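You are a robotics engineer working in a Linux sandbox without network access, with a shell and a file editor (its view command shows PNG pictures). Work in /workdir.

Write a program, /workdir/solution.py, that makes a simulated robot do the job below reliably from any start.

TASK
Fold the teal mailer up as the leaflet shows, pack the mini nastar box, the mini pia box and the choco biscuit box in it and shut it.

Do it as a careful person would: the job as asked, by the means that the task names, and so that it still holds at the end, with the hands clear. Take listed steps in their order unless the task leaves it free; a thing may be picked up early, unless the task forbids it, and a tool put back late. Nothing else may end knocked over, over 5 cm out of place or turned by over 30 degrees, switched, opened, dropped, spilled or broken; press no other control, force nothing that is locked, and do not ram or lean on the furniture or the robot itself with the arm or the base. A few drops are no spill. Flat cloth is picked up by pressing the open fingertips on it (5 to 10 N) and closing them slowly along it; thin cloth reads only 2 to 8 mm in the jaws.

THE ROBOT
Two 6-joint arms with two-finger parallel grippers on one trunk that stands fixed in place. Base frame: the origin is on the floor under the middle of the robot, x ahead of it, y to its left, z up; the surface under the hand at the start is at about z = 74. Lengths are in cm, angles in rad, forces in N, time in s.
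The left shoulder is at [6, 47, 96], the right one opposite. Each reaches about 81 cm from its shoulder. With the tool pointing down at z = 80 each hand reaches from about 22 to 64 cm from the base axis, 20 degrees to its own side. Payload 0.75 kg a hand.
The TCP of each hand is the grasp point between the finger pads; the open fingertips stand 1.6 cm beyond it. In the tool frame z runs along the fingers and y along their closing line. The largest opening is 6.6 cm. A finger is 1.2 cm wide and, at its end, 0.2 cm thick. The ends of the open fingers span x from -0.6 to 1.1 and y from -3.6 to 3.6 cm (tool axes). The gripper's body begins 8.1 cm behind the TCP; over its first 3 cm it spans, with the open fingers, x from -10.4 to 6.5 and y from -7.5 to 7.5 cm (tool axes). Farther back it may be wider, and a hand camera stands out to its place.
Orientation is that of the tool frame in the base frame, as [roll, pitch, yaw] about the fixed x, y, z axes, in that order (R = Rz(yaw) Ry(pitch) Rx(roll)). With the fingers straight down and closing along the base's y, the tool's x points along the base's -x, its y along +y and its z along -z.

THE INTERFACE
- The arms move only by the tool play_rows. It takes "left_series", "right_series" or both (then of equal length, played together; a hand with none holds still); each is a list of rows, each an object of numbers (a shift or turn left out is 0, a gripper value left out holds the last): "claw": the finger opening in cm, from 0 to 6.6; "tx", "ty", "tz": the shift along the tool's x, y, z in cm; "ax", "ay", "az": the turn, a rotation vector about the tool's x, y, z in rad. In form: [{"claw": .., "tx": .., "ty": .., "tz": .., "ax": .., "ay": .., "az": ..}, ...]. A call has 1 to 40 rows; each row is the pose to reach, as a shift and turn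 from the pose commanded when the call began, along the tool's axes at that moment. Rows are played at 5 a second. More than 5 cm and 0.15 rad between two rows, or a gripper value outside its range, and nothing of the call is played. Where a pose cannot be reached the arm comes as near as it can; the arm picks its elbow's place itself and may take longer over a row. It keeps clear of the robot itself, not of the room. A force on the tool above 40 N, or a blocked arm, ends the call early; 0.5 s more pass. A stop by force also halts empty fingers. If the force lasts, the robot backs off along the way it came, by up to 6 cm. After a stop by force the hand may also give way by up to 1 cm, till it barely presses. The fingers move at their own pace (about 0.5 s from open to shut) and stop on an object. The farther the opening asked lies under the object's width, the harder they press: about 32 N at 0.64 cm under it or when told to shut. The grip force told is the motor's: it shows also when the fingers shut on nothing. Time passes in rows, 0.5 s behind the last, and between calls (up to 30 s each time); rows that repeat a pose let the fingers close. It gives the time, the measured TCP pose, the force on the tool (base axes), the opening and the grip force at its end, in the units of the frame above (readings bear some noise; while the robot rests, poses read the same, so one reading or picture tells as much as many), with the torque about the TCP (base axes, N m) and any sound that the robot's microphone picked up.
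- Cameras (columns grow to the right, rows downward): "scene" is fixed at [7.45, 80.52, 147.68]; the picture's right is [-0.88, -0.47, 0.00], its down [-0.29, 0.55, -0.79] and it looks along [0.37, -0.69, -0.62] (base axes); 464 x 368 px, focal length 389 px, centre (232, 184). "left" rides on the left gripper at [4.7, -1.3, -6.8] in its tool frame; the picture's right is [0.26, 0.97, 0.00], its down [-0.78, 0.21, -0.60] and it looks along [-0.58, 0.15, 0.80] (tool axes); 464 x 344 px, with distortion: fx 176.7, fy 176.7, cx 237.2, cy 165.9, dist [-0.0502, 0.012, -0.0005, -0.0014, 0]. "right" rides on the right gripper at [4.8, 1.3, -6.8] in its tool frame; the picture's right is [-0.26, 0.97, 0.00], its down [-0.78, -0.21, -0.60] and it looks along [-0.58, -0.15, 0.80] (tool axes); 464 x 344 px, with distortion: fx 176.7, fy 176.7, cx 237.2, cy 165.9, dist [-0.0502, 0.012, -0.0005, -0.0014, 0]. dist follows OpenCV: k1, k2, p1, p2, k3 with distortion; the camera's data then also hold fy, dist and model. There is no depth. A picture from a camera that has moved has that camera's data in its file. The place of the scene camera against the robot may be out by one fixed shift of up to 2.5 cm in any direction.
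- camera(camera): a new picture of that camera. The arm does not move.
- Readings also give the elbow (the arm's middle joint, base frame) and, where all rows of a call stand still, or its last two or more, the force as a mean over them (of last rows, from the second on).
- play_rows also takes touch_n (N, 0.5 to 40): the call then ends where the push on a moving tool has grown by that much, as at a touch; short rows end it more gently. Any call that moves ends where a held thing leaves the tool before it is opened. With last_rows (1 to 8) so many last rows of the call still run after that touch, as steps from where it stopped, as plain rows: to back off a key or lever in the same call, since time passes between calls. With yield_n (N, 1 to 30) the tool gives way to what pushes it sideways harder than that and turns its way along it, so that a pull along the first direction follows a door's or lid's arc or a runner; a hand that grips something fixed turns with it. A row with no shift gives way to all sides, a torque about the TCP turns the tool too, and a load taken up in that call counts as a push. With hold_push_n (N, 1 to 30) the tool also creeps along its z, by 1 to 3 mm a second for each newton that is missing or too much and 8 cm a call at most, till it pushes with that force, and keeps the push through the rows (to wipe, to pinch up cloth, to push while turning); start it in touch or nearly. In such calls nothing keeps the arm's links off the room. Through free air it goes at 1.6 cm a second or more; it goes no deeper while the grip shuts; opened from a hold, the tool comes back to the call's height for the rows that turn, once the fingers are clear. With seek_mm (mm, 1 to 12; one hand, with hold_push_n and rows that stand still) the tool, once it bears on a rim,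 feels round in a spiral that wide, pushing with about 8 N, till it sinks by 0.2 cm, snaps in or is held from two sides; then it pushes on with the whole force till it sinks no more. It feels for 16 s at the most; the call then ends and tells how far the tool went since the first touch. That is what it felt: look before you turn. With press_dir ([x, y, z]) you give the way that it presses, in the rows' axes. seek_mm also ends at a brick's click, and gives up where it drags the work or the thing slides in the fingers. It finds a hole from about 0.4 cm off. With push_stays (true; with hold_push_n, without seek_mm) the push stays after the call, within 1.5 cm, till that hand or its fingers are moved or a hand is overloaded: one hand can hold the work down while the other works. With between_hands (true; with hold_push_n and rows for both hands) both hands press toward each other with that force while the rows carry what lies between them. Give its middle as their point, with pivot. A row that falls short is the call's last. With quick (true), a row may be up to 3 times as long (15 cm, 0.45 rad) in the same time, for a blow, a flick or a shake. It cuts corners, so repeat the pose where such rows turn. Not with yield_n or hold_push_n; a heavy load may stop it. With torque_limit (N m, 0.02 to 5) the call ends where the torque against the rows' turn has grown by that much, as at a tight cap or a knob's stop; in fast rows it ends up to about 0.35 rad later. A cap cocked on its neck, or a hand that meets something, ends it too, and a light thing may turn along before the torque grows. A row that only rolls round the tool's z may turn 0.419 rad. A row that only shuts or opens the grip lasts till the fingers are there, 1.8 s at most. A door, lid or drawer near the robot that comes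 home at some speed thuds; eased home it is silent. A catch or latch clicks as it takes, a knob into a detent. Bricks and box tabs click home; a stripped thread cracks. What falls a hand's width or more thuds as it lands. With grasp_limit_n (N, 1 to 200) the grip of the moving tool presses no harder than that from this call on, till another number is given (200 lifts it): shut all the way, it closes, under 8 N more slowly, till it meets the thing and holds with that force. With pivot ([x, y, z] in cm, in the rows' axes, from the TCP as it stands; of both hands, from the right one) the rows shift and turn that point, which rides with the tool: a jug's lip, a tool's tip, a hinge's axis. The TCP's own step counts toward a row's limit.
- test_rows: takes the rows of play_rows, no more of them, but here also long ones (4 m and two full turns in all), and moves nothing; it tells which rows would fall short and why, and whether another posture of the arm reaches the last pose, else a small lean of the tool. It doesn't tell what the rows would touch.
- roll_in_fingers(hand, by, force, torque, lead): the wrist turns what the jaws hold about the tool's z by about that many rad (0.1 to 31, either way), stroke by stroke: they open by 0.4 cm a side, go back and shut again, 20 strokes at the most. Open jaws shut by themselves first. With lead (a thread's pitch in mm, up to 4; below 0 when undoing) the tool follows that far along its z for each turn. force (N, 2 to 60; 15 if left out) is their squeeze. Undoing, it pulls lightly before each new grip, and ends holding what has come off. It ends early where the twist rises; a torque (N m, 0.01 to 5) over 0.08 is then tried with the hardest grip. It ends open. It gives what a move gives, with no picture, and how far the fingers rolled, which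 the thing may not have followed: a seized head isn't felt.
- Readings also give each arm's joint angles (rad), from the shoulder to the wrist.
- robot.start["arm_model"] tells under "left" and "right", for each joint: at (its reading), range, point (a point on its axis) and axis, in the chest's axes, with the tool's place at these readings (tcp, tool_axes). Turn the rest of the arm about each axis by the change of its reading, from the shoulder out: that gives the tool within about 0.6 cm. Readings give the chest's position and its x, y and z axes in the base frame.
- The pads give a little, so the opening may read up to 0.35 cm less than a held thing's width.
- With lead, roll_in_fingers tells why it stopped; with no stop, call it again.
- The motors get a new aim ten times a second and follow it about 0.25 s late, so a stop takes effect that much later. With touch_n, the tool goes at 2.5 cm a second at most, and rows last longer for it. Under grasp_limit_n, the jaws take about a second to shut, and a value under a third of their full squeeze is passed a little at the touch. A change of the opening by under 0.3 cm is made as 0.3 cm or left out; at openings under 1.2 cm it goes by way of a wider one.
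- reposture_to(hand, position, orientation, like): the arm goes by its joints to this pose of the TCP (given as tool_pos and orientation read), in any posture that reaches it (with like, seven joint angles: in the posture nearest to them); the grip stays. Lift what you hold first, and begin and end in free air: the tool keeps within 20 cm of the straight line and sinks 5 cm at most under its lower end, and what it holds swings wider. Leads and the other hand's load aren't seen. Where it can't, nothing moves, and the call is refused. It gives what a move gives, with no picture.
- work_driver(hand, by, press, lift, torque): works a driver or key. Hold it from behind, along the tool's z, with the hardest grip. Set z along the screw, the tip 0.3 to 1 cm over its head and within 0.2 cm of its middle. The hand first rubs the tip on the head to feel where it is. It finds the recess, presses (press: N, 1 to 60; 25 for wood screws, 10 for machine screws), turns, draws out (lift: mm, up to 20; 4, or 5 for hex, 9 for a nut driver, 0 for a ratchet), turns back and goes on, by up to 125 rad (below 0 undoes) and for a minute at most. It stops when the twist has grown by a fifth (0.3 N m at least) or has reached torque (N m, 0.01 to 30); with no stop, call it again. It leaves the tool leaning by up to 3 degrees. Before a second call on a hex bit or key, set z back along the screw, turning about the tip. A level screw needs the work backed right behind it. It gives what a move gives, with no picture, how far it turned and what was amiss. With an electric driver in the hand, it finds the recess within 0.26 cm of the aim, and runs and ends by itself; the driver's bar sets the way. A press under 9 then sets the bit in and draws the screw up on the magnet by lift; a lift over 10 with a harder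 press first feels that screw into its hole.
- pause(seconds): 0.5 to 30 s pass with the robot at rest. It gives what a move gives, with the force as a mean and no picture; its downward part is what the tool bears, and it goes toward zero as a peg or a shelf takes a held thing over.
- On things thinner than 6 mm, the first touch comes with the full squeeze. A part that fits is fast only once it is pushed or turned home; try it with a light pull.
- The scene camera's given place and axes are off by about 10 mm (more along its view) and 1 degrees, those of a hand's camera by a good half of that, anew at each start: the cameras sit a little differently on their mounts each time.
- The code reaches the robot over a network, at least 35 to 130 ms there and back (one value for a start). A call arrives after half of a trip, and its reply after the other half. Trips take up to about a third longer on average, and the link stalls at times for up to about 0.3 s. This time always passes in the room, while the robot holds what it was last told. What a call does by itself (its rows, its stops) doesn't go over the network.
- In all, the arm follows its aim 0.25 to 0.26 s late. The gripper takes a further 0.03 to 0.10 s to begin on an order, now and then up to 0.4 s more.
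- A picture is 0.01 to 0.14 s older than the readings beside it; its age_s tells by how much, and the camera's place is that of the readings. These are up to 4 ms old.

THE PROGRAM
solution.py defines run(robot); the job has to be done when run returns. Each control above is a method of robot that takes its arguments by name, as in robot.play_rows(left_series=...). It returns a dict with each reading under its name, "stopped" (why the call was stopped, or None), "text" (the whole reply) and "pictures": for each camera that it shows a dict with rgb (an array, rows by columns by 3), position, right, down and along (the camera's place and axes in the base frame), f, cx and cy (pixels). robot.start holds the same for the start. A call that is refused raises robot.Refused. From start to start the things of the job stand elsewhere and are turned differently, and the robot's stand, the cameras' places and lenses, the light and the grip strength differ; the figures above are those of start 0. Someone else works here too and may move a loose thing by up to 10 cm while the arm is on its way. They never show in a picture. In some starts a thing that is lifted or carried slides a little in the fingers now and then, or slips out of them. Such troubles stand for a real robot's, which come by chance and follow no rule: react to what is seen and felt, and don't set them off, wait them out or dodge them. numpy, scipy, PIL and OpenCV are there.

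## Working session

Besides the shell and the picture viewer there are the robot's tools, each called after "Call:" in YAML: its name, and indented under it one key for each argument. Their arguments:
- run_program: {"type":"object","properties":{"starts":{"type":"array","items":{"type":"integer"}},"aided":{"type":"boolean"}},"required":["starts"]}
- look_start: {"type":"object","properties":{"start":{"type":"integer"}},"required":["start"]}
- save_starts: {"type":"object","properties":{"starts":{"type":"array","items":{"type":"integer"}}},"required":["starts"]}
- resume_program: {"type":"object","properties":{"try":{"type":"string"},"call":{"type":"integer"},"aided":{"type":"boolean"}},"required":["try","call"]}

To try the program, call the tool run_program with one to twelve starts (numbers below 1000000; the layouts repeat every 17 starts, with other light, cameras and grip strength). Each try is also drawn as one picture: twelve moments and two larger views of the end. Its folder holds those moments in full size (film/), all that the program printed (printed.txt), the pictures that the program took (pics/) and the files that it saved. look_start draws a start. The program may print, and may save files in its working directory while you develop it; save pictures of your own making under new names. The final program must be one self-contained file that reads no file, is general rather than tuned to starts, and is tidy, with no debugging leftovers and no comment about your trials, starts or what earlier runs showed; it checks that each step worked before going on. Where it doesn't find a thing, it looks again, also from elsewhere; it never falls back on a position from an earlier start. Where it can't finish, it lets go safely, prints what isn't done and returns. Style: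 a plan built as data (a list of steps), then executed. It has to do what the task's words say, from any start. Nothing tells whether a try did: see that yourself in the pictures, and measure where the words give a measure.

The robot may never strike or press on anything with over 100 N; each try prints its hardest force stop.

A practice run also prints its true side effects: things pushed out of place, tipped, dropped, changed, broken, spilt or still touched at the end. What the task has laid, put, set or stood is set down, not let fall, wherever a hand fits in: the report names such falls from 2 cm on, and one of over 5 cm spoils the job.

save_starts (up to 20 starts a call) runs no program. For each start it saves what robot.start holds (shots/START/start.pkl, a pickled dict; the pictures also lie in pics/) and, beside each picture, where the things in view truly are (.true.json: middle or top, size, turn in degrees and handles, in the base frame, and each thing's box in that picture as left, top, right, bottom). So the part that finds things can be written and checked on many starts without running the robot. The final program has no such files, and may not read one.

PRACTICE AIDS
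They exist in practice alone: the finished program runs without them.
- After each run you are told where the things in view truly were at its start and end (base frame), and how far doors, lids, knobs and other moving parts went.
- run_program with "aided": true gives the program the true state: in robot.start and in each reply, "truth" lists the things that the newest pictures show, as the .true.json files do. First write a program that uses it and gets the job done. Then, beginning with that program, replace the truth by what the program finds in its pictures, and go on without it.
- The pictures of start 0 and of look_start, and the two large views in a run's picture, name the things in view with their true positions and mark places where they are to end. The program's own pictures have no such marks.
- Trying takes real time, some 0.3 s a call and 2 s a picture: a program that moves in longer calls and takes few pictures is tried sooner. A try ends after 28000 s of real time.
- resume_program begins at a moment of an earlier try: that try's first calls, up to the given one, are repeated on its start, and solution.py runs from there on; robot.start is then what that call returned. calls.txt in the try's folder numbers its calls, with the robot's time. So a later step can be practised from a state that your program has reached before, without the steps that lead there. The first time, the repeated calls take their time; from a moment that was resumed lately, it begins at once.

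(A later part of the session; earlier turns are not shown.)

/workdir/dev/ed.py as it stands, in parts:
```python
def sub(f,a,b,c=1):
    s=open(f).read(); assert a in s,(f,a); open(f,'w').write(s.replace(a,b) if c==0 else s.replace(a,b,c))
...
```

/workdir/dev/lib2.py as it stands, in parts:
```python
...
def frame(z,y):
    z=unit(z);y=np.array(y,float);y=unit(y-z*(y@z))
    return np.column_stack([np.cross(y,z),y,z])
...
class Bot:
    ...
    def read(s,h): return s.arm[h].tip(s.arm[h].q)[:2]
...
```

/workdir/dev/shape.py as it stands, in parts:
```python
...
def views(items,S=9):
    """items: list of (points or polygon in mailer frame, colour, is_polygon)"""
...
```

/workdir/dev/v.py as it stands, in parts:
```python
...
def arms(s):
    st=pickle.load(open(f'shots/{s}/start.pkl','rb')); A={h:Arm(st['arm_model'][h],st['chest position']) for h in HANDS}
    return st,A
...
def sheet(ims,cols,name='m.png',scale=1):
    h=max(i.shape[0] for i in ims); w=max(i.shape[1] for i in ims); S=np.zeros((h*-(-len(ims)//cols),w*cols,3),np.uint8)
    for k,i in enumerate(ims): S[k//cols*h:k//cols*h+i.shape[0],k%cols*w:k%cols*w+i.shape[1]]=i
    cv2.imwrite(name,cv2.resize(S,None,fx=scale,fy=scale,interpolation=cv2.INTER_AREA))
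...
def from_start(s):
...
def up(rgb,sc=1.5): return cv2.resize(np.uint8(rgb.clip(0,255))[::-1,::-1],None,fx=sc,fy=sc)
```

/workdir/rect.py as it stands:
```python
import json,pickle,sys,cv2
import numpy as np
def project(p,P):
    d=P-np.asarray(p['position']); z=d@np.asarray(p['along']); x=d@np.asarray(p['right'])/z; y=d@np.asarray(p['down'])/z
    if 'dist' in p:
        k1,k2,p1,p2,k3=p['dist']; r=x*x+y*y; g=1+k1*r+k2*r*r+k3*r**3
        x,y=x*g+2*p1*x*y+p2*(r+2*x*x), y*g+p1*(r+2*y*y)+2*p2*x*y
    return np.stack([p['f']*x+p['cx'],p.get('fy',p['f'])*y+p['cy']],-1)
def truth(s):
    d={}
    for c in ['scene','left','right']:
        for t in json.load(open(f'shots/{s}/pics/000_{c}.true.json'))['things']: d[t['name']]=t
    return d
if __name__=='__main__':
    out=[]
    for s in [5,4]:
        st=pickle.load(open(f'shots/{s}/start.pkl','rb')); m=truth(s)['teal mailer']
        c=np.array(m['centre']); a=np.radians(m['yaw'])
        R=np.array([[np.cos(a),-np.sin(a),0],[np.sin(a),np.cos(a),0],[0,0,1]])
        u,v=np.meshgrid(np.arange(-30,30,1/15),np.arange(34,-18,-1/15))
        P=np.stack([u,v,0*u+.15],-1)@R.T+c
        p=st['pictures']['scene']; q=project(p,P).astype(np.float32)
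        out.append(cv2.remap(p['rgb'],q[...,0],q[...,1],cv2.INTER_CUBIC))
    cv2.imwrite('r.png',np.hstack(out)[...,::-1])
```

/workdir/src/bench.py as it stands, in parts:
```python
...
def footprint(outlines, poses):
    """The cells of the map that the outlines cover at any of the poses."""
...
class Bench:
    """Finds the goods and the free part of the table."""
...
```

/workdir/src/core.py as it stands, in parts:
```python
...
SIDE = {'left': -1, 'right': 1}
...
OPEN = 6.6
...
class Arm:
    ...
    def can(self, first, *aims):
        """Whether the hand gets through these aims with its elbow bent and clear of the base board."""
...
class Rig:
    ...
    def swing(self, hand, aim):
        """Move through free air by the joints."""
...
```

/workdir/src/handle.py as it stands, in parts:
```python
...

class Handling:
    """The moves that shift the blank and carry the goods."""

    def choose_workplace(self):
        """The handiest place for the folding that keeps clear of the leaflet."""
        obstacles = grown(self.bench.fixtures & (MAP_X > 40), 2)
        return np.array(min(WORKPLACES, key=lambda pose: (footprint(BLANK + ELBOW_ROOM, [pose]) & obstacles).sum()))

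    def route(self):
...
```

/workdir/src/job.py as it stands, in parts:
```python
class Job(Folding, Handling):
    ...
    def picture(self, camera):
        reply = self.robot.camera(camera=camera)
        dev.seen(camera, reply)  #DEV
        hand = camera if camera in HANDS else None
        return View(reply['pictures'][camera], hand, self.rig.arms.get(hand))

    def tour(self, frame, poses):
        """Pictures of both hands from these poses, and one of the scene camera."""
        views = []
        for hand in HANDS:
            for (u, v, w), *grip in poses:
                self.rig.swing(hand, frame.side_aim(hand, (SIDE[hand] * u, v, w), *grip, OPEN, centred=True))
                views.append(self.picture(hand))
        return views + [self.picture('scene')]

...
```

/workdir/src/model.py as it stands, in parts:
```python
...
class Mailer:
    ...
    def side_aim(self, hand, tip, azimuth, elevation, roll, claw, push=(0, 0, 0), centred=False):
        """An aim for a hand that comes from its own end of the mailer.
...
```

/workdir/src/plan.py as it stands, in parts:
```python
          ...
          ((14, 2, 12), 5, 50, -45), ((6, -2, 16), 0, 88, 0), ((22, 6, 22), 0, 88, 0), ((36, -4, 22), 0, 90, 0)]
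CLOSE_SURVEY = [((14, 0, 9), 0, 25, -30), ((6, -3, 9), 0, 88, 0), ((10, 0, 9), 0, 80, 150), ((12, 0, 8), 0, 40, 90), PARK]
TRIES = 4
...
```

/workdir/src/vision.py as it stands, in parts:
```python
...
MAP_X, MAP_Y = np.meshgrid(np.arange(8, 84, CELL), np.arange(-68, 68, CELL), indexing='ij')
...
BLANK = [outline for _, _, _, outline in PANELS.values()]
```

```bash
cd /workdir && cat src/vision.py src/track.py
```

```text
# Seeing. The outline of the folded panels is laid over a picture and drawn to the edges of the teal card in it.
NAMES = list(PANELS)
HINGED = NAMES[1:]
CELL = 0.5
MAP_X, MAP_Y = np.meshgrid(np.arange(8, 84, CELL), np.arange(-68, 68, CELL), indexing='ij')


def outline_samples(step=0.45):
    """Points along the outline of every panel: panel, place in the blank, outward normal, whether the edge is cut."""
    rows = []
    for index, (name, (parent, _, _, outline)) in enumerate(PANELS.items()):
        corners = np.array(outline, float)
        joined = [np.float32(o) for n, (p, _, _, o) in PANELS.items() if p == name or n == parent]
        for a, b in zip(corners, np.roll(corners, -1, axis=0)):
            length, along = np.linalg.norm(b - a), unit(b - a)
            normal = np.array([along[1], -along[0]])
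            normal *= np.sign(normal @ (a - corners.mean(axis=0)))
            for t in np.linspace(0.25, length - 0.25, max(1, int(length / step))):
                point = a + t * along
                cut = all(cv2.pointPolygonTest(o, tuple(point + 0.15 * normal), False) < 0 for o in joined)
                notch = name == 'front' or name.endswith('inner')
                if not (cut and notch and min(abs(point)) < 1.3):
                    rows.append([index, *point, CARD / 2, *normal, 0, cut])
    rows = np.array(rows)
    return rows[:, 0].astype(int), rows[:, 1:4], rows[:, 4:7], rows[:, 7] > 0


def half_planes(outline):
    corners = np.array(outline, float)
    along = np.roll(corners, -1, axis=0) - corners
    normals = np.c_[along[:, 1], -along[:, 0]] / np.linalg.norm(along, axis=1)[:, None]
    normals *= np.sign(((corners - corners.mean(axis=0)) * normals).sum(axis=1))[:, None]
    return normals, (normals * corners).sum(axis=1)


EDGE_PANEL, EDGE_POINT, EDGE_NORMAL, EDGE_CUT = outline_samples()
BOUNDS = [half_planes(outline) for _, _, _, outline in PANELS.values()]


def lineage(name):
    return [name] + lineage(PANELS[name][0]) if PANELS[name][0] else []


MOVED_BY = np.array([[hinge in lineage(name) for hinge in HINGED] for name in NAMES])


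class Shape:
    """The panels of the mailer in the base frame."""

    def __init__(self, box):
        poses = [panel_pose(name, box.angles) for name in NAMES]
        self.R = np.array([box.R @ R for R, _ in poses])
        self.t = box.world([t for _, t in poses])
        self.axes = np.array([R @ PANELS[name][2] for name, R in zip(HINGED, self.R[1:])])
        self.pivots = np.array([R @ [*PANELS[name][1], CARD / 2] for name, R in zip(HINGED, self.R[1:])]) + self.t[1:]

    def first_hit(self, origin, rays, margin=0.0):
        """For each ray, the multiple of its length at which it meets a panel, and which one that is."""
        hits = np.full((len(NAMES), len(rays)), np.inf)
        for hit, R, t, (normals, limits) in zip(hits, self.R, self.t, BOUNDS):
            start, way = (origin - t) @ R, rays @ R
            depth = (CARD / 2 - start[2]) / np.where(np.abs(way[:, 2]) < 1e-9, 1e-9, way[:, 2])
            inside = ((start[:2] + depth[:, None] * way[:, :2]) @ normals.T < limits + margin).all(axis=1)
            hit[inside & (depth > 0)] = depth[inside & (depth > 0)]
        return hits.min(axis=0), hits.argmin(axis=0)


class View:
    """A picture, and where its camera is believed to have been."""

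    def __init__(self, picture, hand=None, arm=None):
        self.f = np.array([picture['f'], picture.get('fy', picture['f'])])
        self.centre = np.array([picture['cx'], picture['cy']])
        self.dist = np.array(picture.get('dist', np.zeros(5)), float)
        self.p = np.array(picture['position'], float)
        self.R = Rotation.from_matrix(np.column_stack([picture[k] for k in ('right', 'down', 'along')])).as_matrix()
        self.hand, self.q = hand, arm and arm.q
        p, R = arm.chain(arm.q)[:2] if arm else (np.zeros(3), np.eye(3))
        self.mount = R.T @ (self.p - p), R.T @ self.R
        self.rgb = cv2.GaussianBlur(np.float32(picture['rgb']), (0, 0), 0.6)
        red, green, blue = self.rgb.transpose(2, 0, 1)
        self.teal = (green - red) / (green + red + 16)
        self.size = np.array(red.shape[::-1])
        self.dark = self.rgb.max(axis=2) < 80
        self.card = np.float32(np.where(self.teal > 0.2, 1, np.where(self.dark, 0, -1)))

    def project(self, points):
        local = (points - self.p) @ self.R
        x, y = np.moveaxis(local[..., :2] / np.maximum(local[..., 2:], 0.01), -1, 0)
        k1, k2, p1, p2, k3 = self.dist
        r = np.minimum(x * x + y * y, 6)
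        gain = 1 + k1 * r + k2 * r ** 2 + k3 * r ** 3
        x, y = x * gain + 2 * p1 * x * y + p2 * (r + 2 * x * x), y * gain + p1 * (r + 2 * y * y) + 2 * p2 * x * y
        return np.stack([x, y], axis=-1) * self.f + self.centre

    def rays(self, pixels):
        matrix = np.array([[self.f[0], 0, self.centre[0]], [0, self.f[1], self.centre[1]], [0, 0, 1]])
        flat = cv2.undistortPoints(np.array(pixels, float).reshape(-1, 1, 2), matrix, self.dist)[:, 0]
        return np.c_[flat, np.ones(len(flat))] @ self.R.T

    def within(self, pixels, margin=4):
        return ((pixels > margin) & (pixels < self.size - 1 - margin)).all(axis=-1)

    def sample(self, image, pixels):
        return map_coordinates(image, [pixels[..., 1], pixels[..., 0]], order=1, mode='nearest')

    def top_down(self, image, z):
        """The image laid on the map of the table, at the height z; zero where the picture does not reach."""
        points = np.dstack([MAP_X, MAP_Y, np.full(MAP_X.shape, z)])
        pixels = np.float32(self.project(points))
        seen = self.within(pixels, 1) & ((points - self.p) @ self.R[:, 2] > 3)
        return cv2.remap(np.float32(image), pixels[..., 0], pixels[..., 1], cv2.INTER_LINEAR) * seen

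    def expected_edges(self, shape):
        """Where the teal ends, against the room or the brown cut edge: samples, points, pixels, normals, thinness."""
        R = shape.R[EDGE_PANEL]
        points = np.einsum('nij,nj->ni', R, EDGE_POINT) + shape.t[EDGE_PANEL]
        out, sight = np.einsum('nij,nj->ni', R, EDGE_NORMAL), self.p - points
        face = R[:, :, 2] * np.sign((R[:, :, 2] * sight).sum(axis=1))[:, None] * CARD / 2
        pixels = self.project(points + face)
        along = self.project(points + face + 0.05 * np.cross(R[:, :, 2], out)) - pixels
        normals = np.c_[along[:, 1], -along[:, 0]] / (np.linalg.norm(along, axis=1)[:, None] + 1e-9)
        normals *= np.sign(((self.project(points + face + 0.05 * out) - pixels) * normals).sum(axis=1))[:, None]
        band = ((self.project(points - face) - pixels) * normals).sum(axis=1)
        depth, panel = shape.first_hit(self.p, -sight - 0.1 * out)
        seen = (panel == EDGE_PANEL) | ((1 - depth) * np.linalg.norm(sight, axis=1) < 0.2)
        seen &= self.within(pixels) & (-sight @ self.R[:, 2] > 4) & (np.linalg.norm(along, axis=1) > 0.06)
        index = np.flatnonzero(seen)
        if not len(index):
            return index, points[index], pixels[index], normals[index], index > 0
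        beyond = pixels[index] + normals[index] * (np.maximum(band[index], 0)[:, None] + 2.5)
        backed = np.isfinite(shape.first_hit(self.p, self.rays(beyond), 0.1)[0])
        wide = np.isfinite(shape.first_hit(self.p, self.rays(pixels[index] - 2.5 * normals[index]), 0.1)[0])
        thin = backed & (band[index] < 3)
        keep = wide & (~backed | EDGE_CUT[index] & (band[index] > 0.7))
        index, thin = index[keep], thin[keep]
        lift = np.where(thin, 0, np.where(EDGE_CUT[index] | (band[index] < 0), 1, -0.7))
        points = points[index] + lift[:, None] * face[index]
        return index, points, self.project(points), normals[index], thin

    def find_edges(self, pixels, normals, thin, reach):
        """How far along its normal each expected edge truly lies, in pixels; NaN where none is found."""
        steps = np.arange(-np.ceil(reach.max()) - 3, np.ceil(reach.max()) + 3.1, 0.5)
        lines = pixels[:, None] + normals[:, None] * steps[:, None]
        teal, red, green = (self.sample(image, lines) for image in (self.teal, self.rgb[..., 0], self.rgb[..., 1]))
        warm = red - green

        def at(values, shift):
            return values[:, 6 + shift:values.shape[1] - 6 + shift]

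        solid = (at(red, 5) > 70) | (at(warm, 4) > 0.12 * at(red, 4) + 2)
        step = (at(warm, 1) - at(warm, -1)) * ((at(teal, -5) > 0.18) & (at(teal, 4) < 0.1) & solid)
        ridge = np.minimum(at(red, 0) - at(red, -5), at(red, 0) - at(red, 5)) * (np.minimum(at(teal, -5), at(teal, 5)) > 0.15)
        ridge = (ridge > 6) * (at(red, 0) - (at(red, -3) + at(red, 3)) / 2)
        score = np.where(thin[:, None], ridge, step)
        distance = np.abs(steps[6:-6]) / reach[:, None]
        best = (np.minimum(score, 12 + 0.2 * score) * (1.6 - distance) * (distance <= 1)).argmax(axis=1)
        rows, best = np.arange(len(best)), np.clip(best, 2, score.shape[1] - 3)
        best += np.argmax([score[rows, best + k] for k in (-1, 0, 1)], axis=0) - 1
        before, peak, after = (score[rows, best + k] for k in (-1, 0, 1))
        offsets = steps[6:-6][best] + np.clip(0.25 * (before - after) / np.minimum(before - 2 * peak + after, -1e-6), -0.3, 0.3)
        return np.where((peak > 3) & self.within(pixels + normals * offsets[:, None]), offsets, np.nan)

    def gradients(self, points, normals):
        """Pixels that each point moves along its normal for a shift of 1 cm along x, y and z."""
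        pixels = self.project(points)
        return np.stack([((self.project(points + 0.01 * e) - pixels) * normals).sum(axis=1) for e in np.eye(3)], axis=1) * 100


def stencil(outlines, yaw, radius):
    """The outlines, turned by yaw, drawn round the middle of a square of map cells."""
    half = int(radius / CELL)
    image = np.zeros((2 * half + 1, 2 * half + 1), np.float32)
    for outline in outlines:
        cells = np.array(outline) @ rot(UP * np.radians(yaw))[:2, :2].T / CELL + half
        cv2.fillConvexPoly(image, np.int32(16 * cells[:, ::-1]), 1, shift=4)
    return image


def best_place(evidence, outlines, yaws, radius):
    """Where on the map the outlines cover the most evidence: that amount in square cm, x, y and yaw."""
    found = []
    for yaw in yaws:
        score = cv2.filter2D(evidence, -1, stencil(outlines, yaw, radius), borderType=cv2.BORDER_CONSTANT)
        found.append((score.max() * CELL ** 2, MAP_X.flat[score.argmax()], MAP_Y.flat[score.argmax()], yaw))
    return max(found)


BLANK = [outline for _, _, _, outline in PANELS.values()]


class Belief:
    """A Kalman filter over the mailer's place and folds, the arms' joint offsets and the cameras' mounts."""

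    POSE, HEIGHT, FOLDS, SCENE, SIZE = slice(0, 3), 3, slice(4, 20), slice(44, 50), 50
    JOINT = {'left': slice(20, 26), 'right': slice(32, 38)}
    MOUNT = {'left': slice(26, 32), 'right': slice(38, 44)}
    WOBBLE = np.array([0.08] * 3 + [0.0045] * 3)

    def __init__(self, arms, box):
        self.arms, self.box = arms, box
        self.errors = np.zeros(self.SIZE - 20)
        arm = np.r_[np.radians([0.8, 0.8, 0.8, 2.5, 3, 4]), [0.7] * 3, [0.012] * 3]
        self.P = np.diag(np.r_[2.5, 2.5, 4, 0.7, [0.2] * 16, arm, arm, [1.5] * 3, [0.02] * 3] ** 2)

    @property
    def state(self):
        return np.r_[self.box.pose, self.box.z, [self.box.angles[name] for name in HINGED], self.errors]

    def adopt(self, x):
        self.box.pose, self.box.z, self.errors = x[self.POSE].copy(), x[self.HEIGHT], x[20:self.SIZE].copy()
        self.box.angles.update(zip(HINGED, x[self.FOLDS]))

    def commit(self, x, P):
        self.adopt(x)
        self.P = P
        for hand, arm in self.arms.items():
            arm.calibrate(x[self.JOINT[hand]])

    def doubt(self, shift, turn):
        """The mailer may have been moved by about that much."""
        self.P[self.POSE, self.POSE] += np.diag([shift, shift, turn]) ** 2

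    def loosen(self, name, degrees):
        """All that is known of a fold is its present value, give or take that much."""
        index = 4 + HINGED.index(name)
        self.P[index, :] = self.P[:, index] = 0
        self.P[index, index] = degrees ** 2

    def touch(self, hand, height):
        """The fingertips, pointing down, rest on something of this height."""
        p, _, axes, points = self.arms[hand].tip(self.arms[hand].q)
        J = np.zeros(self.SIZE)
        J[self.JOINT[hand]], J[self.HEIGHT] = np.cross(axes, p - points)[:, 2], -1
        error = self.box.z + height - p[2]
        dev.log('   touch error', hand, round(error, 2))  #DEV
        if abs(error) < 0.6:
            gain = self.P @ J / (J @ self.P @ J + 0.05 ** 2)
            self.commit(self.state + gain * error, self.P - np.outer(gain, J @ self.P))

    def place(self, view, x=None):
        """Put the view's camera where the state has it. Returns (index, axis, point) for all that turns or shifts it."""
        x = np.r_[self.state, np.zeros(6)] if x is None else x
        if view.hand is None:
            block, p, R, turns = self.SCENE, np.zeros(3), np.eye(3), []
            pivot = view.mount[0]
        else:
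            block = self.MOUNT[view.hand]
            p, R, axes, points = self.arms[view.hand].chain(view.q + x[self.JOINT[view.hand]])
            turns, pivot = list(zip(range(self.SIZE)[self.JOINT[view.hand]], axes, points)), p - 10 * R[:, 2]
        wobble = rot(x[-3:])
        view.p = pivot + x[-6:-3] + wobble @ (p + R @ (view.mount[0] + x[block][:3]) - pivot)
        view.R = wobble @ R @ rot(x[block][3:]) @ view.mount[1]
        for k in range(3):
            turns += [(block.start + k, R[:, k], None), (block.start + 3 + k, R[:, k], view.p),
                      (self.SIZE + k, np.eye(3)[k], None), (self.SIZE + 3 + k, np.eye(3)[k], pivot)]
        return turns

    def slopes(self, view, turns, shape, index, points, normals):
        """How the expected edges move in the picture with each part of the state."""
        G = view.gradients(points, normals)
        J = np.zeros((len(points), self.SIZE + 6))
        J[:, [0, 1, 3]] = G
        J[:, 2] = np.radians(np.cross(points - self.box.world([0, 0, 0]), G)[:, 2])
        J[:, self.FOLDS] = np.radians((np.cross(points[:, None] - shape.pivots, G[:, None]) * shape.axes).sum(axis=2))
        J[:, self.FOLDS] *= MOVED_BY[EDGE_PANEL[index]]
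        for column, axis, point in turns:
            J[:, column] = -(G if point is None else np.cross(points - point, G)) @ axis
        return J

    def fit(self, view, ignore=()):
        """Draw the state to the edges in the view. Returns it, its covariance and the share of edges that were found."""
        before = self.state
        prior, information = np.r_[before, np.zeros(6)], np.linalg.inv(block_diag(self.P, np.diag(self.WOBBLE ** 2)))
        x, spread, P, share = prior.copy(), np.linalg.inv(information), None, 0.0
        for stage in range(8):
            self.adopt(x)
            turns, shape = self.place(view, x), Shape(self.box)
            edges = view.expected_edges(shape)
            used = ~MOVED_BY[EDGE_PANEL[edges[0]]][:, [HINGED.index(name) for name in ignore]].any(axis=1)
            index, points, pixels, normals, thin = (part[used] for part in edges)
            if len(index) < 10:
                break
            J = self.slopes(view, turns, shape, index, points, normals)
            reach = np.clip(np.minimum(2.5 * np.sqrt((J @ spread * J).sum(axis=1)), 36) * 0.6 ** stage, 2, None)
            offsets = view.find_edges(pixels, normals, thin, reach)
            found = np.isfinite(offsets)
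            J, offsets, scale = J[found], offsets[found], reach[found] / 4
            step = np.zeros(len(x))
            for attempt in range(4):
                weight = 1 / (scale ** 2 + (offsets - J @ step) ** 2 * (0.1 if attempt == 0 else 1)) / max(1, len(J) / 25)
                H = information + J.T @ (J * weight[:, None])
                step = np.linalg.solve(H, J.T @ (weight * offsets) + information @ (prior - x))
            x += step
            if reach.max() <= 2 and stage > 1:
                clear = view.sample(np.float32(view.dark), pixels + 4 * normals) < 0.5
                P, share = np.linalg.inv(H)[:-6, :-6], (np.abs(offsets - J @ step) < 1).sum() / max(clear.sum(), 30)
                self.debug = dict(n=len(index), clear=clear.sum(), found=found.sum(), rms=np.median(np.abs(offsets - J @ step)) if len(J) else 9, wobble=x[-6:], chi=(x - prior) @ information @ (x - prior))  #DEV
                break
        self.adopt(before)
        return x, P, share

    def absorb(self, view, ignore=(), least=0.4):
        """Learn from the view if enough of the mailer's edges are found in it."""
        self.debug = {}  #DEV
        x, P, share = self.fit(view, ignore)
        self.debug['share'] = share  #DEV
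        if share >= least:
            self.commit(x, P)
        self.place(view)
        return share >= least

    def search(self, view):
        """Look for the mailer in a wide circle round its last place."""
        self.place(view)
        shape, outlines, box = Shape(self.box), [], self.box
        for R, t, outline in zip(shape.R, shape.t, BLANK):
            corners = np.array(outline) @ R[:, :2].T + t
            drop = np.minimum((view.p[2] - box.z) / np.maximum(view.p[2] - corners[:, 2:], 0.1), 3)
            outlines.append(box.local(view.p + (corners - view.p) * drop)[:, :2])
        near = np.hypot(MAP_X - box.pose[0], MAP_Y - box.pose[1]) < 45
        area, *pose = best_place(view.top_down(view.card, box.z) * near, outlines, box.pose[2] + np.arange(-40, 41, 4), 45)
        before, P = box.pose, self.P.copy()
        box.pose = np.array(pose)
        self.doubt(2, 5)
        if area > 60 and self.absorb(view, least=0.5):
            return True
        box.pose, self.P = before, P
        return False

    def agreement(self, view):
        """How well the mailer, as it is believed to be, explains the view."""
        shape = Shape(self.box)
        index, _, pixels, normals, thin = view.expected_edges(shape)
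        score = 0.0
        if len(index):
            offsets = view.find_edges(pixels, normals, thin, np.full(len(index), 3))
            clear = view.sample(np.float32(view.dark), pixels + 4 * normals) < 0.5
            score = np.where(np.isfinite(offsets), 1 - offsets ** 2 / 15, -0.4 * clear).sum()
        mask = np.zeros(view.card.shape, np.uint8)
        for R, t, outline in zip(shape.R, shape.t, BLANK):
            cv2.fillConvexPoly(mask, np.int32(16 * view.project(np.array(outline) @ R[:, :2].T + t).clip(-2e3, 2e3)), 1, shift=4)
        return score + view.card[mask > 0].sum() * (np.linalg.norm(view.p - self.box.world([0, 0, 5])) / view.f[0]) ** 2

    def scan(self, view, names, earlier):
        """Find the angles of these folds, starting from the expected ones and from the earlier ones."""
        expected, results = dict(self.box.angles), []

        def rate(angles):
            self.box.angles.update(angles)
            return self.agreement(view) - sum(min(abs(angles[n] - expected[n]) / 8, 3) for n in names)

        for angles in (expected, {**expected, **{name: earlier[name] for name in names}}):
            for name in names:
                low, high = sorted((expected[name], earlier[name]))
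                angles = max(({**angles, name: a} for a in np.arange(low - 21, high + 22, 3.5)), key=rate)
            results.append(angles)
        self.box.angles.update(max(results[:len(names)], key=rate, default=expected))
```

```bash
cd /workdir && ls dev && cat dev/dev.py dev/build.sh dev/dr.sh dev/ev.sh dev/lg.sh dev/cn.sh dev/ed.py
```

```text
__pycache__
a1.py
a2.py
a3.py
a4.py
a5.py
a6.py
a7.py
a8.py
b1.py
b2.py
build.sh
build2.sh
c1.py
c2.py
c3.py
c4.py
c5.py
c6.py
c7.py
cn.sh
dev.py
dr.sh
dry.py
e1.py
e2.py
e3.py
e4.py
e5.py
e6.py
e7.py
ed.py
ev.sh
lg.sh
lib0.py
lib1.py
lib2.py
mont.py
opt.py
ortho.py
proto.py
q.py
shape.py
sq.sh
survey.py
v.py
vis0.py
"""dev hooks: logging, truth, clearance, checkpoints"""
import pickle,sys,os,numpy as np,cv2
sys.path.insert(0,'/workdir/dev'); import shape
from scipy.spatial import cKDTree
np.set_printoptions(precision=2,suppress=True,linewidth=200)
DEC=0; M=None; JOB=None; DRY=False; LOGF=None; TRUTH={}; REC=[]; SNAP=[]; QUIET=False; IGNORE=()
def log(*a):
    global LOGF
    if LOGF is None: LOGF=open('log.txt','w')
    print(*a,file=LOGF,flush=True)
def start(robot):
    TRUTH.update({t['name']:t for t in robot.start.get('truth',[])})
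    if 'arm_model' in robot.start: pickle.dump(robot.start,open('start.pkl','wb')); return robot.start
    r=dict(robot.pause(seconds=.5)); r['arm_model']=pickle.load(open('/workdir/shots/5/start.pkl','rb'))['arm_model']; return r
def before(rig):
    if DRY: rig.robot.dry(rig)
def loc(p): return JOB.box.local(p) if getattr(JOB,'box',None) else p
def moved(rig,h):
    a=rig.arms[h]; r=rig.reply; R=JOB.box.R if getattr(JOB,'box',None) else np.eye(3)
    f=lambda v:' '.join('%.1f'%x for x in v)
    if not QUIET or r['stopped']: log(f"{r['clock']:.0f} {h[0]} [{f(loc(a.aim.p))}] e",' '.join('%.2f'%x for x in (a.tip(a.q)[0]-a.aim.p)@R),'F',' '.join('%.0f'%x for x in np.array(r.get(h+'_mean force',r[h+'_force']))@R),'w',a.width,'STOP '+str(r['stopped'])[:90] if r['stopped'] else '')
    extra=[l[:260] for l in r['text'].split('\n') if l.strip() and not l.startswith(('left_','right_','chest','clock','left joints','right joints','stops so'))]
    if extra: log('   ',extra)
def panel_points(box):
    out={}
    for n,(_,_,_,o) in M.PANELS.items():
        if n not in _PP:
            o=np.array(o,np.float32); lo,hi=o.min(0),o.max(0)
            G=np.stack(np.meshgrid(np.arange(lo[0],hi[0]+.01,.4),np.arange(lo[1],hi[1]+.01,.4)),-1).reshape(-1,2)
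            G=G[[cv2.pointPolygonTest(o,(float(x),float(y)),False)>=0 for x,y in G]]; _PP[n]=np.c_[G,np.full(len(G),.15)]
        out[n]=box.world(M.folded(n,_PP[n],box.angles))
    return out
_PP={}; CLOUD=[]
NF=2*len(shape.FING)
def check(rig,h,track):
    if not DRY and not os.environ.get('CHECK'): return
    o=rig.arms[M.OTHER[h]]; CO=shape.armcloud(o,o.q_aim,o.aim.claw); a=rig.arms[h]; box=getattr(JOB,'box',None); worst={}
    PP=panel_points(box) if box else {}
    for k in sorted({*range(0,len(track),2),len(track)-1}):
        q,aim=track[k]; C=shape.armcloud(a,q,aim.claw); ang=getattr(aim,'angles',None)
        if box and getattr(JOB,'holding',None): CLOUD.append(box.local(C[::3]))
        if ang: 
            keep=dict(box.angles); box.angles.update(ang); PP=panel_points(box); box.angles=keep
        g={'hands':shape.gap(CO,C)-1,'stand':shape.standgap(C)-.5,'table':C[NF:,2].min()-74,'j5':q[4]*3,'j3':q[2]*2,'j6':(3.05-abs(q[5]))*20}
        T=cKDTree(C[NF:]); Fi=cKDTree(C[:NF][np.tile(shape.FING[:,2]<-3,2)]); TO=cKDTree(CO[np.r_[np.tile(shape.FING[:,2]<-2,2),np.ones(len(CO)-NF,bool)]])
        for n,P in PP.items():
            g['body-'+n]=T.query(P,distance_upper_bound=3)[0].min(); g['fing-'+n]=Fi.query(P,distance_upper_bound=3)[0].min()+.6
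            if ang: g['other-'+n]=TO.query(P,distance_upper_bound=3)[0].min()+(.4 if n!='front' else 1)
        for n,v in g.items():
            if v<worst.get(n,(float(os.environ.get('TH',.55)),))[0]: worst[n]=(v,k)
    if worst: log('   CLOSE',h[0],loc(track[-1][1].p).round(1),len(track),' '.join(f'{n}:{v:.1f}@{k}' for n,(v,k) in worst.items()))
def snap(tag=''):
    if not DRY or not os.environ.get('SNAP'): return
    b=JOB.box; items=[(M.folded(n,np.c_[np.array(o),np.full(len(o),.15)],b.angles),(0,150,150),True) for n,(_,_,_,o) in M.PANELS.items()]
    for h,c in (('left',(200,0,0)),('right',(0,0,200))):
        a=JOB.rig.arms[h]; items.append((b.local(shape.armcloud(a,a.q_aim,a.aim.claw)),c,False))
    cv2.imwrite(f'/tmp/dry/{tag}.png',shape.views(items)[...,::-1])
NAMES={'front':'front wall','back':'back wall','lid':'lid','flap':'tuck flap'}
for _h in ('left','right'):
    NAMES.update({f'{_h} {a}':f'{_h} {b}' for a,b in (('front ear','front ear'),('back ear','back ear'),('wing','lid wing'),('outer','outer wall'),('top','wall top'),('inner','inner wall'))})
def true_angles(tr): return {n:tr['teal mailer '+t]['now'] for n,t in NAMES.items() if 'teal mailer '+t in tr}
def true_pose(tr):
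    if 'teal mailer' not in tr: return None
    t=tr['teal mailer']; p=np.array([*t['centre'][:2],t['yaw']],float); A=[np.array([0,0.])];B=[p[:2]]; ang=true_angles(TRUTH)
    for n,v in NAMES.items():
        if 'teal mailer '+v in tr and (n.endswith('outer') or n in('front','back') or (n.endswith(('top','inner')) and abs(ang.get(n.split()[0]+' outer',9))<1)): A.append(M.PANELS[n][1]);B.append(tr['teal mailer '+v]['pivot'][:2])
    A=np.array(A)@[1,1j];B=np.array(B)@[1,1j]; a=A-A.mean(); z=(B-B.mean())@a.conj()+150*np.exp(1j*np.radians(p[2])); z/=abs(z); c=B.mean()-z*A.mean()
    return np.array([c.real,c.imag,np.degrees(np.angle(z))])
def short(n): return ''.join(w[0] for w in n.split()) if ' ' in n else n
def seen(cam,reply,tag='',show=False):
    global LAST
    LAST=tr={t['name']:t for t in reply.get('truth',[])}; TRUTH.update(tr); rig=JOB.rig
    REC.append(dict(cam=cam,pic=reply['pictures'][cam],q={h:a.q for h,a in rig.arms.items()},w={h:a.width for h,a in rig.arms.items()},truth=tr,tag=tag or sys._getframe(2).f_code.co_name,before=(JOB.belief.state,JOB.belief.P.copy()) if getattr(JOB,'belief',None) else None,earlier=sys._getframe(2).f_locals.get('earlier'),locked=set(getattr(JOB,'locked',())),clock=rig.reply['clock'],box=(JOB.box.pose.copy(),dict(JOB.box.angles)) if getattr(JOB,'box',None) else None))
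    if tr and show:
        t=tr.get('teal mailer')
        log('  peek',cam[0],tag,' '.join(f'{short(n)}={v:.{DEC}f}' for n,v in sorted(true_angles(tr).items()) if abs(v)>.9),true_pose(tr).round(1) if t else '','tilt %d'%t['tilt'] if t and t['tilt'] else '')
    return tr
def peek(cam,tag):
    snap(f'{JOB.rig.reply["clock"]:04.0f}_{tag}')
    if PEEK and not DRY: seen(cam,JOB.robot.camera(camera=cam),tag,True)
def report(job,used=None):
    if DRY: return
    if used is not None: log('   used',''.join('01'[bool(u)] for u in used),job.box.pose,round(job.box.z,2))
    REC[-1]['after']=(job.belief.state,job.belief.P.copy())
    if not LAST: return
    ta=true_angles(LAST); p=true_pose(LAST); g=job.belief.debug; bad={n:v for n,v in ta.items() if abs(v-job.box.angles[n])>3.5 and n not in job.locked}
    log('  see %.2f'%g.get('share',0),g.get('n'),' '.join(f'{short(n)}={v:.0f}' for n,v in job.box.angles.items() if abs(v)>2.5 and n not in job.locked),job.box.pose.round(1),'' if p is None else (job.box.pose-p).round(1),*[f'!{short(n)}={v:.0f}' for n,v in bad.items()])
    if FIX: job.box.angles.update({n:v for n,v in bad.items() if abs(v-job.box.angles[n])>6})
def good(job,name,place):
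    t=LAST.get(name); log('   good',name[:9],place,'fill %.2f'%getattr(job.bench,'fill',0),*([t['centre'],t['yaw'],t['tilt']] if t else []))
RESUME=UNTIL=None; STOP=False; PEEK=False; FIX=False; LAST={}
def skip(job,task):
    global RESUME,STOP
    if STOP: return True
    if RESUME:
        if task!=RESUME[1]: return True
        restore(RESUME[0],RESUME[2] if len(RESUME)>2 else task); RESUME=None
        if DRY: job.robot.dry(job.rig)
    checkpoint(task); STOP=task==UNTIL
def finish(job): checkpoint('end'); save()
def checkpoint(name):
    st={k:v for k,v in JOB.__dict__.items() if k not in('rig','robot')}
    class Pk(pickle.Pickler):
        def reducer_override(s,o): return (_cls,(o.__name__,)) if isinstance(o,type) and getattr(M,o.__name__,None) is o and o.__name__ in('Arm','Aim','Mailer','Belief','Bench') else NotImplemented
    with open(f'cp_{name.replace(" ","_")}.pkl','wb') as f: Pk(f).dump((st,JOB.rig.arms,TRUTH))
    log('==',name,'at',JOB.rig.reply['clock'])
def _cls(n): return getattr(M,n)
def restore(run,name):
    st,JOB.rig.arms,T=pickle.load(open(f'/workdir/runs/{run}/cp_{name.replace(" ","_")}.pkl','rb')); JOB.__dict__.update(st); TRUTH.update(T)
def save(): pickle.dump(REC,open('rec.pkl','wb'))
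#!/bin/bash
# build.sh "<RESUME>" "<UNTIL>" "<more settings>"
cd /workdir
{ echo "import sys; sys.path.insert(0,'/workdir/dev'); import dev, types"; cat src/{core,model,vision,track,bench,fold,handle,plan,job}.py; echo "dev.RESUME=${1:-None}; dev.UNTIL=${2:-None}; ${3:-pass}"; echo "dev.M=types.SimpleNamespace(**globals())"; } > solution.py
#!/bin/bash
cd /workdir; python3 dev/dry.py | grep -v -E '^   (width|good|dwell)' | awk '/^- /{h=$0;next}{if(h!=""){print h;h=""};print}' | awk '{k=$0; gsub(/[-0-9.@ ]/,"",k)} k!=p{print} {p=k}' | cut -c1-150
#!/bin/bash
# events of the newest run
d=$(ls -d /workdir/runs/* | tail -${2:-1} | head -1); grep -E -v '^[0-9]+ [lr] \[' $d/log.txt | grep -v -E '^- (leave|park|show)' | cut -c1-130 | tail -${1:-80}; grep STOP $d/log.txt | cut -c1-120
#!/bin/bash
cat $(ls -d /workdir/runs/* | tail -1)/log.txt | grep -v 'IK MISS' | sed 's/dq \[[^]]*\]//; s/  */ /g; s/\[ /[/g' | cut -c1-${2:-150} | tail -${1:-50}
#!/bin/bash
# call numbers of the checkpoints of a run
d=$(ls -d /workdir/runs/* | grep "/${1:-}" | tail -1)
python3 - "$d" <<'P'
import sys,re
d=sys.argv[1]; calls=[]
for l in open(d+'/calls.txt'):
    m=re.match(r'\s*(\d+)\D+?([\d.]+) s',l)
    if m: calls.append((int(m[1]),float(m[2]),l))
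out=[]
for l in open(d+'/log.txt'):
    if l.startswith('=='):
        n,t=l[3:].rsplit(' at ',1); c=[k for k,s,_ in calls if abs(s-float(t))<.11]
        if c:
            k=c[0]
            while any(a==k+1 and 'camera' in b for a,_,b in calls): k+=1
            out.append(f'{n}:{k}')
print(d.split('/')[-1],' | '.join(out))
P
def sub(f,a,b,c=1):
    s=open(f).read(); assert a in s,(f,a); open(f,'w').write(s.replace(a,b) if c==0 else s.replace(a,b,c))
def between(f,a,b,new):
    s=open(f).read(); i=s.index(a); j=s.index(b,i) if b else len(s); open(f,'w').write(s[:i]+new+s[j:])
```

```bash
cd /workdir && cat dev/dry.py && python3 - <<'P'
exec(open('dev/ed.py').read())
sub('src/job.py',"""                self.rig.swing(hand, frame.side_aim(hand, (SIDE[hand] * u, v, w), *grip, OPEN, centred=True))
                views.append(self.picture(hand))
""","""                aim = frame.side_aim(hand, (SIDE[hand] * u, v, w), *grip, OPEN, centred=True)
                if self.rig.arms[hand].can(aim):
                    self.rig.swing(hand, aim)
                    views.append(self.picture(hand))
                else: dev.log('   skipped', hand, u, v, w)  #DEV
""")
sub('src/plan.py',"((6, -3, 9), 0, 88, 0)","((10, -3, 9), 0, 82, 0)")
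P
dev/build.sh; (S=5 W=37.3,-6,-100 D=a dev/dr.sh > /tmp/a.txt &  S=5 W=37.3,-9,-105 D=b dev/dr.sh > /tmp/b.txt; wait); cat /tmp/a.txt; echo; cat /tmp/b.txt
```

```text
"""dry run: S=layout [W=x,y,yaw] python3 dev/dry.py"""
import sys,pickle,runpy,os,glob,numpy as np
os.chdir('/workdir'); sys.path[:0]=['/workdir','/workdir/dev']; import rect,dev
g=runpy.run_path('/workdir/solution.py'); S=int(os.environ.get('S',5)); M=dev.M
class Fake:
    def __init__(s):
        s.start=pickle.load(open(f'/workdir/shots/{S}/start.pkl','rb')); s.r=dict(s.start); s.r['text']=''; s.r['stopped']=None; s.T=rect.truth(S)
    def dry(s,rig):
        for h,a in rig.arms.items():
            q=np.zeros(7); q[M.JOINTS]=a.q_aim; s.r[h+'_joint angles']=q; s.r[h+'_gripper_width']=a.aim.claw
    def play_rows(s,**k):
        s.r['clock']+=.5+.2*len(k.get('left_series',k.get('right_series'))); return dict(s.r)
    def camera(s,camera): return s.start
    def pause(s,seconds): s.r['clock']+=seconds; return dict(s.r)
def survey(self):
    V=[self.picture(c) for c in('scene','left','right')]; t=self.robot.T['teal mailer']; b=M.Mailer(*t['centre'][:2],t['yaw']); B=M.Belief(self.rig.arms,b)
    for v in V: B.absorb(v)
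    for v in V: B.place(v)
    self.bench=M.Bench(V,b); self.bench.unseen=(M.MAP_Y<-58)|(M.MAP_Y>56); self.bench.fixtures&=(M.MAP_X>45)&(M.MAP_Y>-8); b.pose=np.array([*t['centre'][:2],t['yaw']],float); b.z=74.; b.angles={n:0. for n in b.angles}
    self.box=b; self.belief=B; B.absorb=B.touch=lambda *a,**k:True
    for a in self.rig.arms.values(): a.calibrate(np.zeros(6))
    for n in M.GOODS: t=self.robot.T.get(n,dict(centre=[40,-40],yaw=0)); self.bench.places[n]=np.array([*t['centre'][:2],t['yaw']],float)
    self.bench.find=lambda n,*a,**k:self.bench.places[n]
    for h in M.HANDS: self.retire(h)
    self.tour(M.MIDDLE,M.SURVEY); self.workplace=np.array(eval(os.environ['W']),float) if 'W' in os.environ else self.choose_workplace(); dev.log('workplace',self.workplace)
M.Job.survey=survey; M.Rig.touch_down=lambda *a,**k:0; M.Rig.learn=lambda *a:0; dev.checkpoint=lambda n:dev.log('==',n)
D='/tmp/dry'+os.environ.get('D',''); os.makedirs(D,exist_ok=True); [os.remove(f) for f in glob.glob(D+'/*.png')]; f=Fake(); os.chdir(D); dev.DRY=True; dev.QUIET=True; dev.save=lambda:0; g['run'](f)
print(''.join(l for l in open('log.txt') if not l.startswith('==')),'dry time',f.r['clock'])
if dev.CLOUD: np.save('/tmp/cloud.npy',np.vstack(dev.CLOUD))
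Could not stand the back wall up: a hand cannot reach [46. -5. 76.]. Not done: stand the back wall up; stand the front wall up; fold the right back ea
- None survey 
workplace [  37.3   -6.  -100. ]
- None clear_away 
   carry right [ 61.8 -10.9  20. ] -24 (array([ 60., -36.,   0.]), 0.95) 0
   carry left [ 24.9   29.63 104.  ] 0 (array([28., 36., 30.]), 0.95) 0
   CLOSE l [-25.   -6.6   0.8] 6 stand:0.3@4
- None calibrate 
   skipped left 10 0 9
- right pry front (2.2, -12.2) (0, -1) (1, 0) 1 {'front': 88} 3.8 
   CLOSE r [ 2.  -1.7  7.1] 40 stand:0.5@8 j5:0.3@6
- right pry right back ear (12.86, 8.6) (1, 0) (0, -1) 1 {'right back ear': 48} 2.5 
TROUBLE a hand cannot reach [46. -5. 76.]
 dry time 338.8999999999999

Could not raise the front wall: the left hand cannot reach [ 40. -10.  84.]. Not done: raise the front wall; stand the back wall up; stand the front w
- None survey 
workplace [  37.3   -9.  -105. ]
- None clear_away 
   carry right [ 61.8 -10.9  20. ] -24 (array([ 54., -40.,   0.]), 0.95) 0
   carry left [ 24.9   29.63 104.  ] 0 (array([28., 36., 30.]), 0.95) 0
   CLOSE l [-25.   -6.6   0.8] 6 stand:0.3@4
- None calibrate 
   skipped left 10 0 9
- right pry front (2.2, -12.2) (0, -1) (1, 0) 1 {'front': 88} 3.8 
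TROUBLE the left hand cannot reach [ 40. -10.  84.]
 dry time 276.0999999999999
```

```bash
cd /workdir && python3 - <<'P'
import rect
for s in range(17):
    T=rect.truth(s)
    t=T['teal mailer']
    print(s,t['centre'][:2],t['yaw'],[ (n,v.get('centre'),v.get('yaw'),v.get('size')) for n,v in T.items() if 'mailer' not in n and 'box' not in n])
P
cat dev/v.py
```

```text
0 [29.2, -5.7] -84.0 []
1 [29.9, -17.9] -94.0 []
2 [26.5, 6.2] -79.0 []
3 [32.1, -5.2] -88.0 []
4 [32.7, 2.6] -127.0 []
5 [34.9, 5.8] -82.0 []
6 [25.8, 6.9] -75.0 []
7 [34.8, -7.7] -125.0 []
8 [41.4, -25.1] 18.0 []
9 [29.7, 7.7] -119.0 []
10 [40.1, -15.9] -116.0 []
11 [34.3, -12.2] -89.0 []
12 [25.3, -4.9] -96.0 []
13 [26.4, -14.9] -100.0 []
14 [35.8, 3.4] -121.0 []
15 [31.6, 2.1] -100.0 []
16 [35.6, 1.4] -67.0 []
import sys,pickle,glob,os,time,numpy as np
os.chdir('/workdir'); sys.path[:0]=['/workdir','/workdir/dev']; import dev,shape
exec(''.join(open(f'src/{n}.py').read() for n in ('core','model','vision','track','bench')))
import types; dev.M=types.SimpleNamespace(**globals())
def arms(s):
    st=pickle.load(open(f'shots/{s}/start.pkl','rb')); A={h:Arm(st['arm_model'][h],st['chest position']) for h in HANDS}
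    return st,A
def recs(*ns):
    out=[]
    for n in ns:
        for i,r in enumerate(pickle.load(open(glob.glob(f'runs/{n:03d}_*')[0]+'/rec.pkl','rb'))): r['id']=f'{n}.{i}'; out.append(r)
    return out
def truebox(r):
    dev.TRUTH.update(r['truth']); p=dev.true_pose(r['truth'])
    if p is None: return None
    b=Mailer(*p); b.angles.update(r['box'][1]); b.angles.update(dev.true_angles(r['truth'])); return b
def overlay(pic,view,box,sc=2,reach=3,text=''):
    im=cv2.resize(pic['rgb'],None,fx=sc,fy=sc,interpolation=cv2.INTER_CUBIC)[...,::-1].copy()
    idx,P,px,n,thin=view.expected_edges(Shape(box))
    if len(idx):
        e=view.find_edges(px,n,thin,np.full(len(idx),reach))
        for (x,y),t,k in zip(px,thin,e): cv2.circle(im,(int((x+.5)*sc),int((y+.5)*sc)),1,(0,0,255) if np.isnan(k) else (0,255,255) if t else (255,0,0),-1)
    cv2.putText(im,text,(4,16),0,.55,(0,0,0),3); cv2.putText(im,text,(4,16),0,.55,(255,255,255),1); return im
def sheet(ims,cols,name='m.png',scale=1):
    h=max(i.shape[0] for i in ims); w=max(i.shape[1] for i in ims); S=np.zeros((h*-(-len(ims)//cols),w*cols,3),np.uint8)
    for k,i in enumerate(ims): S[k//cols*h:k//cols*h+i.shape[0],k%cols*w:k%cols*w+i.shape[1]]=i
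    cv2.imwrite(name,cv2.resize(S,None,fx=scale,fy=scale,interpolation=cv2.INTER_AREA))
def load(d):
    st=pickle.load(open(d+'/start.pkl','rb')); A={h:Arm(st['arm_model'][h],st['chest position']) for h in HANDS}
    R=[dict(cam=c,pic=st['pictures'][c],q={h:np.array(st[h+'_joint angles'])[JOINTS] for h in HANDS},w={h:6.6 for h in HANDS},tag='start',truth={t['name']:t for t in st.get('truth',[])}) for c in('scene','left','right')]+pickle.load(open(d+'/rec.pkl','rb'))
    return st,A,R
def mkview(r,A):
    h=r['cam']
    if h=='scene': return View(r['pic'])
    A[h].q=r['q'][h]; return View(r['pic'],h,A[h])
def calibrated(d):
    st,A,R=load(d); R=[r for r in R if r['tag'] in('start','first','survey','last')]; V=[mkview(r,A) for r in R]
    _,x,y,yaw=best_place(sum(v.top_down(v.card,TABLE) for v in V[:3]),BLANK,range(-180,180,4),32)
    B=Belief(A,Mailer(x,y,yaw))
    for v in V:
        x,P,share=B.fit(v)
        if P is not None and share>.3: B.adopt(x); B.P=P
    for v in V: B.place(v)
    T={}
    for r in R: T.update(r['truth'])
    return A,B,V,T
def from_start(s):
    st,A=arms(s); V=[]
    for c in('scene','left','right'): V.append(mkview(dict(cam=c,pic=st['pictures'][c],q={h:np.array(st[h+'_joint angles'])[JOINTS] for h in HANDS}),A))
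    _,x,y,yaw=best_place(sum(v.top_down(v.card,TABLE) for v in V[:3]),BLANK,range(-180,180,4),32); B=Belief(A,Mailer(x,y,yaw))
    for v in V:
        x,P,share=B.fit(v)
        if P is not None and share>.3: B.adopt(x); B.P=P
    for v in V: B.place(v)
    return A,B,V
def mapim(N,V,z,sc=1.5):
    ok=[v.top_down(~N.sort(v)['robot'],z) for v in V]; rgb=np.dstack([sum(v.top_down(v.rgb[...,c],z)*k for v,k in zip(V,ok))/np.maximum(sum(ok),.01) for c in (2,1,0)])
    rgb[N.blocked]=rgb[N.blocked]*.6+[0,0,100]; rgb[(MAP_X%10==0)|(MAP_Y%10==0)]*=.75; rgb[(MAP_X==50)|(MAP_Y==0)]=255; return rgb
def up(rgb,sc=1.5): return cv2.resize(np.uint8(rgb.clip(0,255))[::-1,::-1],None,fx=sc,fy=sc)
```

```bash
cd /workdir && cat > dev/f1.py <<'P'
exec(open('dev/v.py').read()); exec(open('src/handle.py').read().split('class Handling')[0])
F={}
for s in range(17):
    A,B,V=from_start(s); N=Bench(V,B.box); F[s]=N.fixtures&(MAP_X>45)&(MAP_Y>-8)&(MAP_X<76)&(MAP_Y<45)
pickle.dump(F,open('/tmp/fix.pkl','wb'))
ims=[]
for s,f in F.items():
    im=np.full(f.shape+(3,),230,np.uint8); im[footprint(BLANK,[(37.3,-1,-90)])]=(150,150,0); im[f]=im[f]*.5+[0,0,120]; im[(MAP_X%10==0)|(MAP_Y%10==0)]//=2
    im=up(im[30:140,70:220],1.3).copy(); cv2.putText(im,str(s),(4,16),0,.55,(0,0,0),2); ims.append(im)
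sheet(ims,6)
P
python3 dev/f1.py
```

```text
(no output)
```

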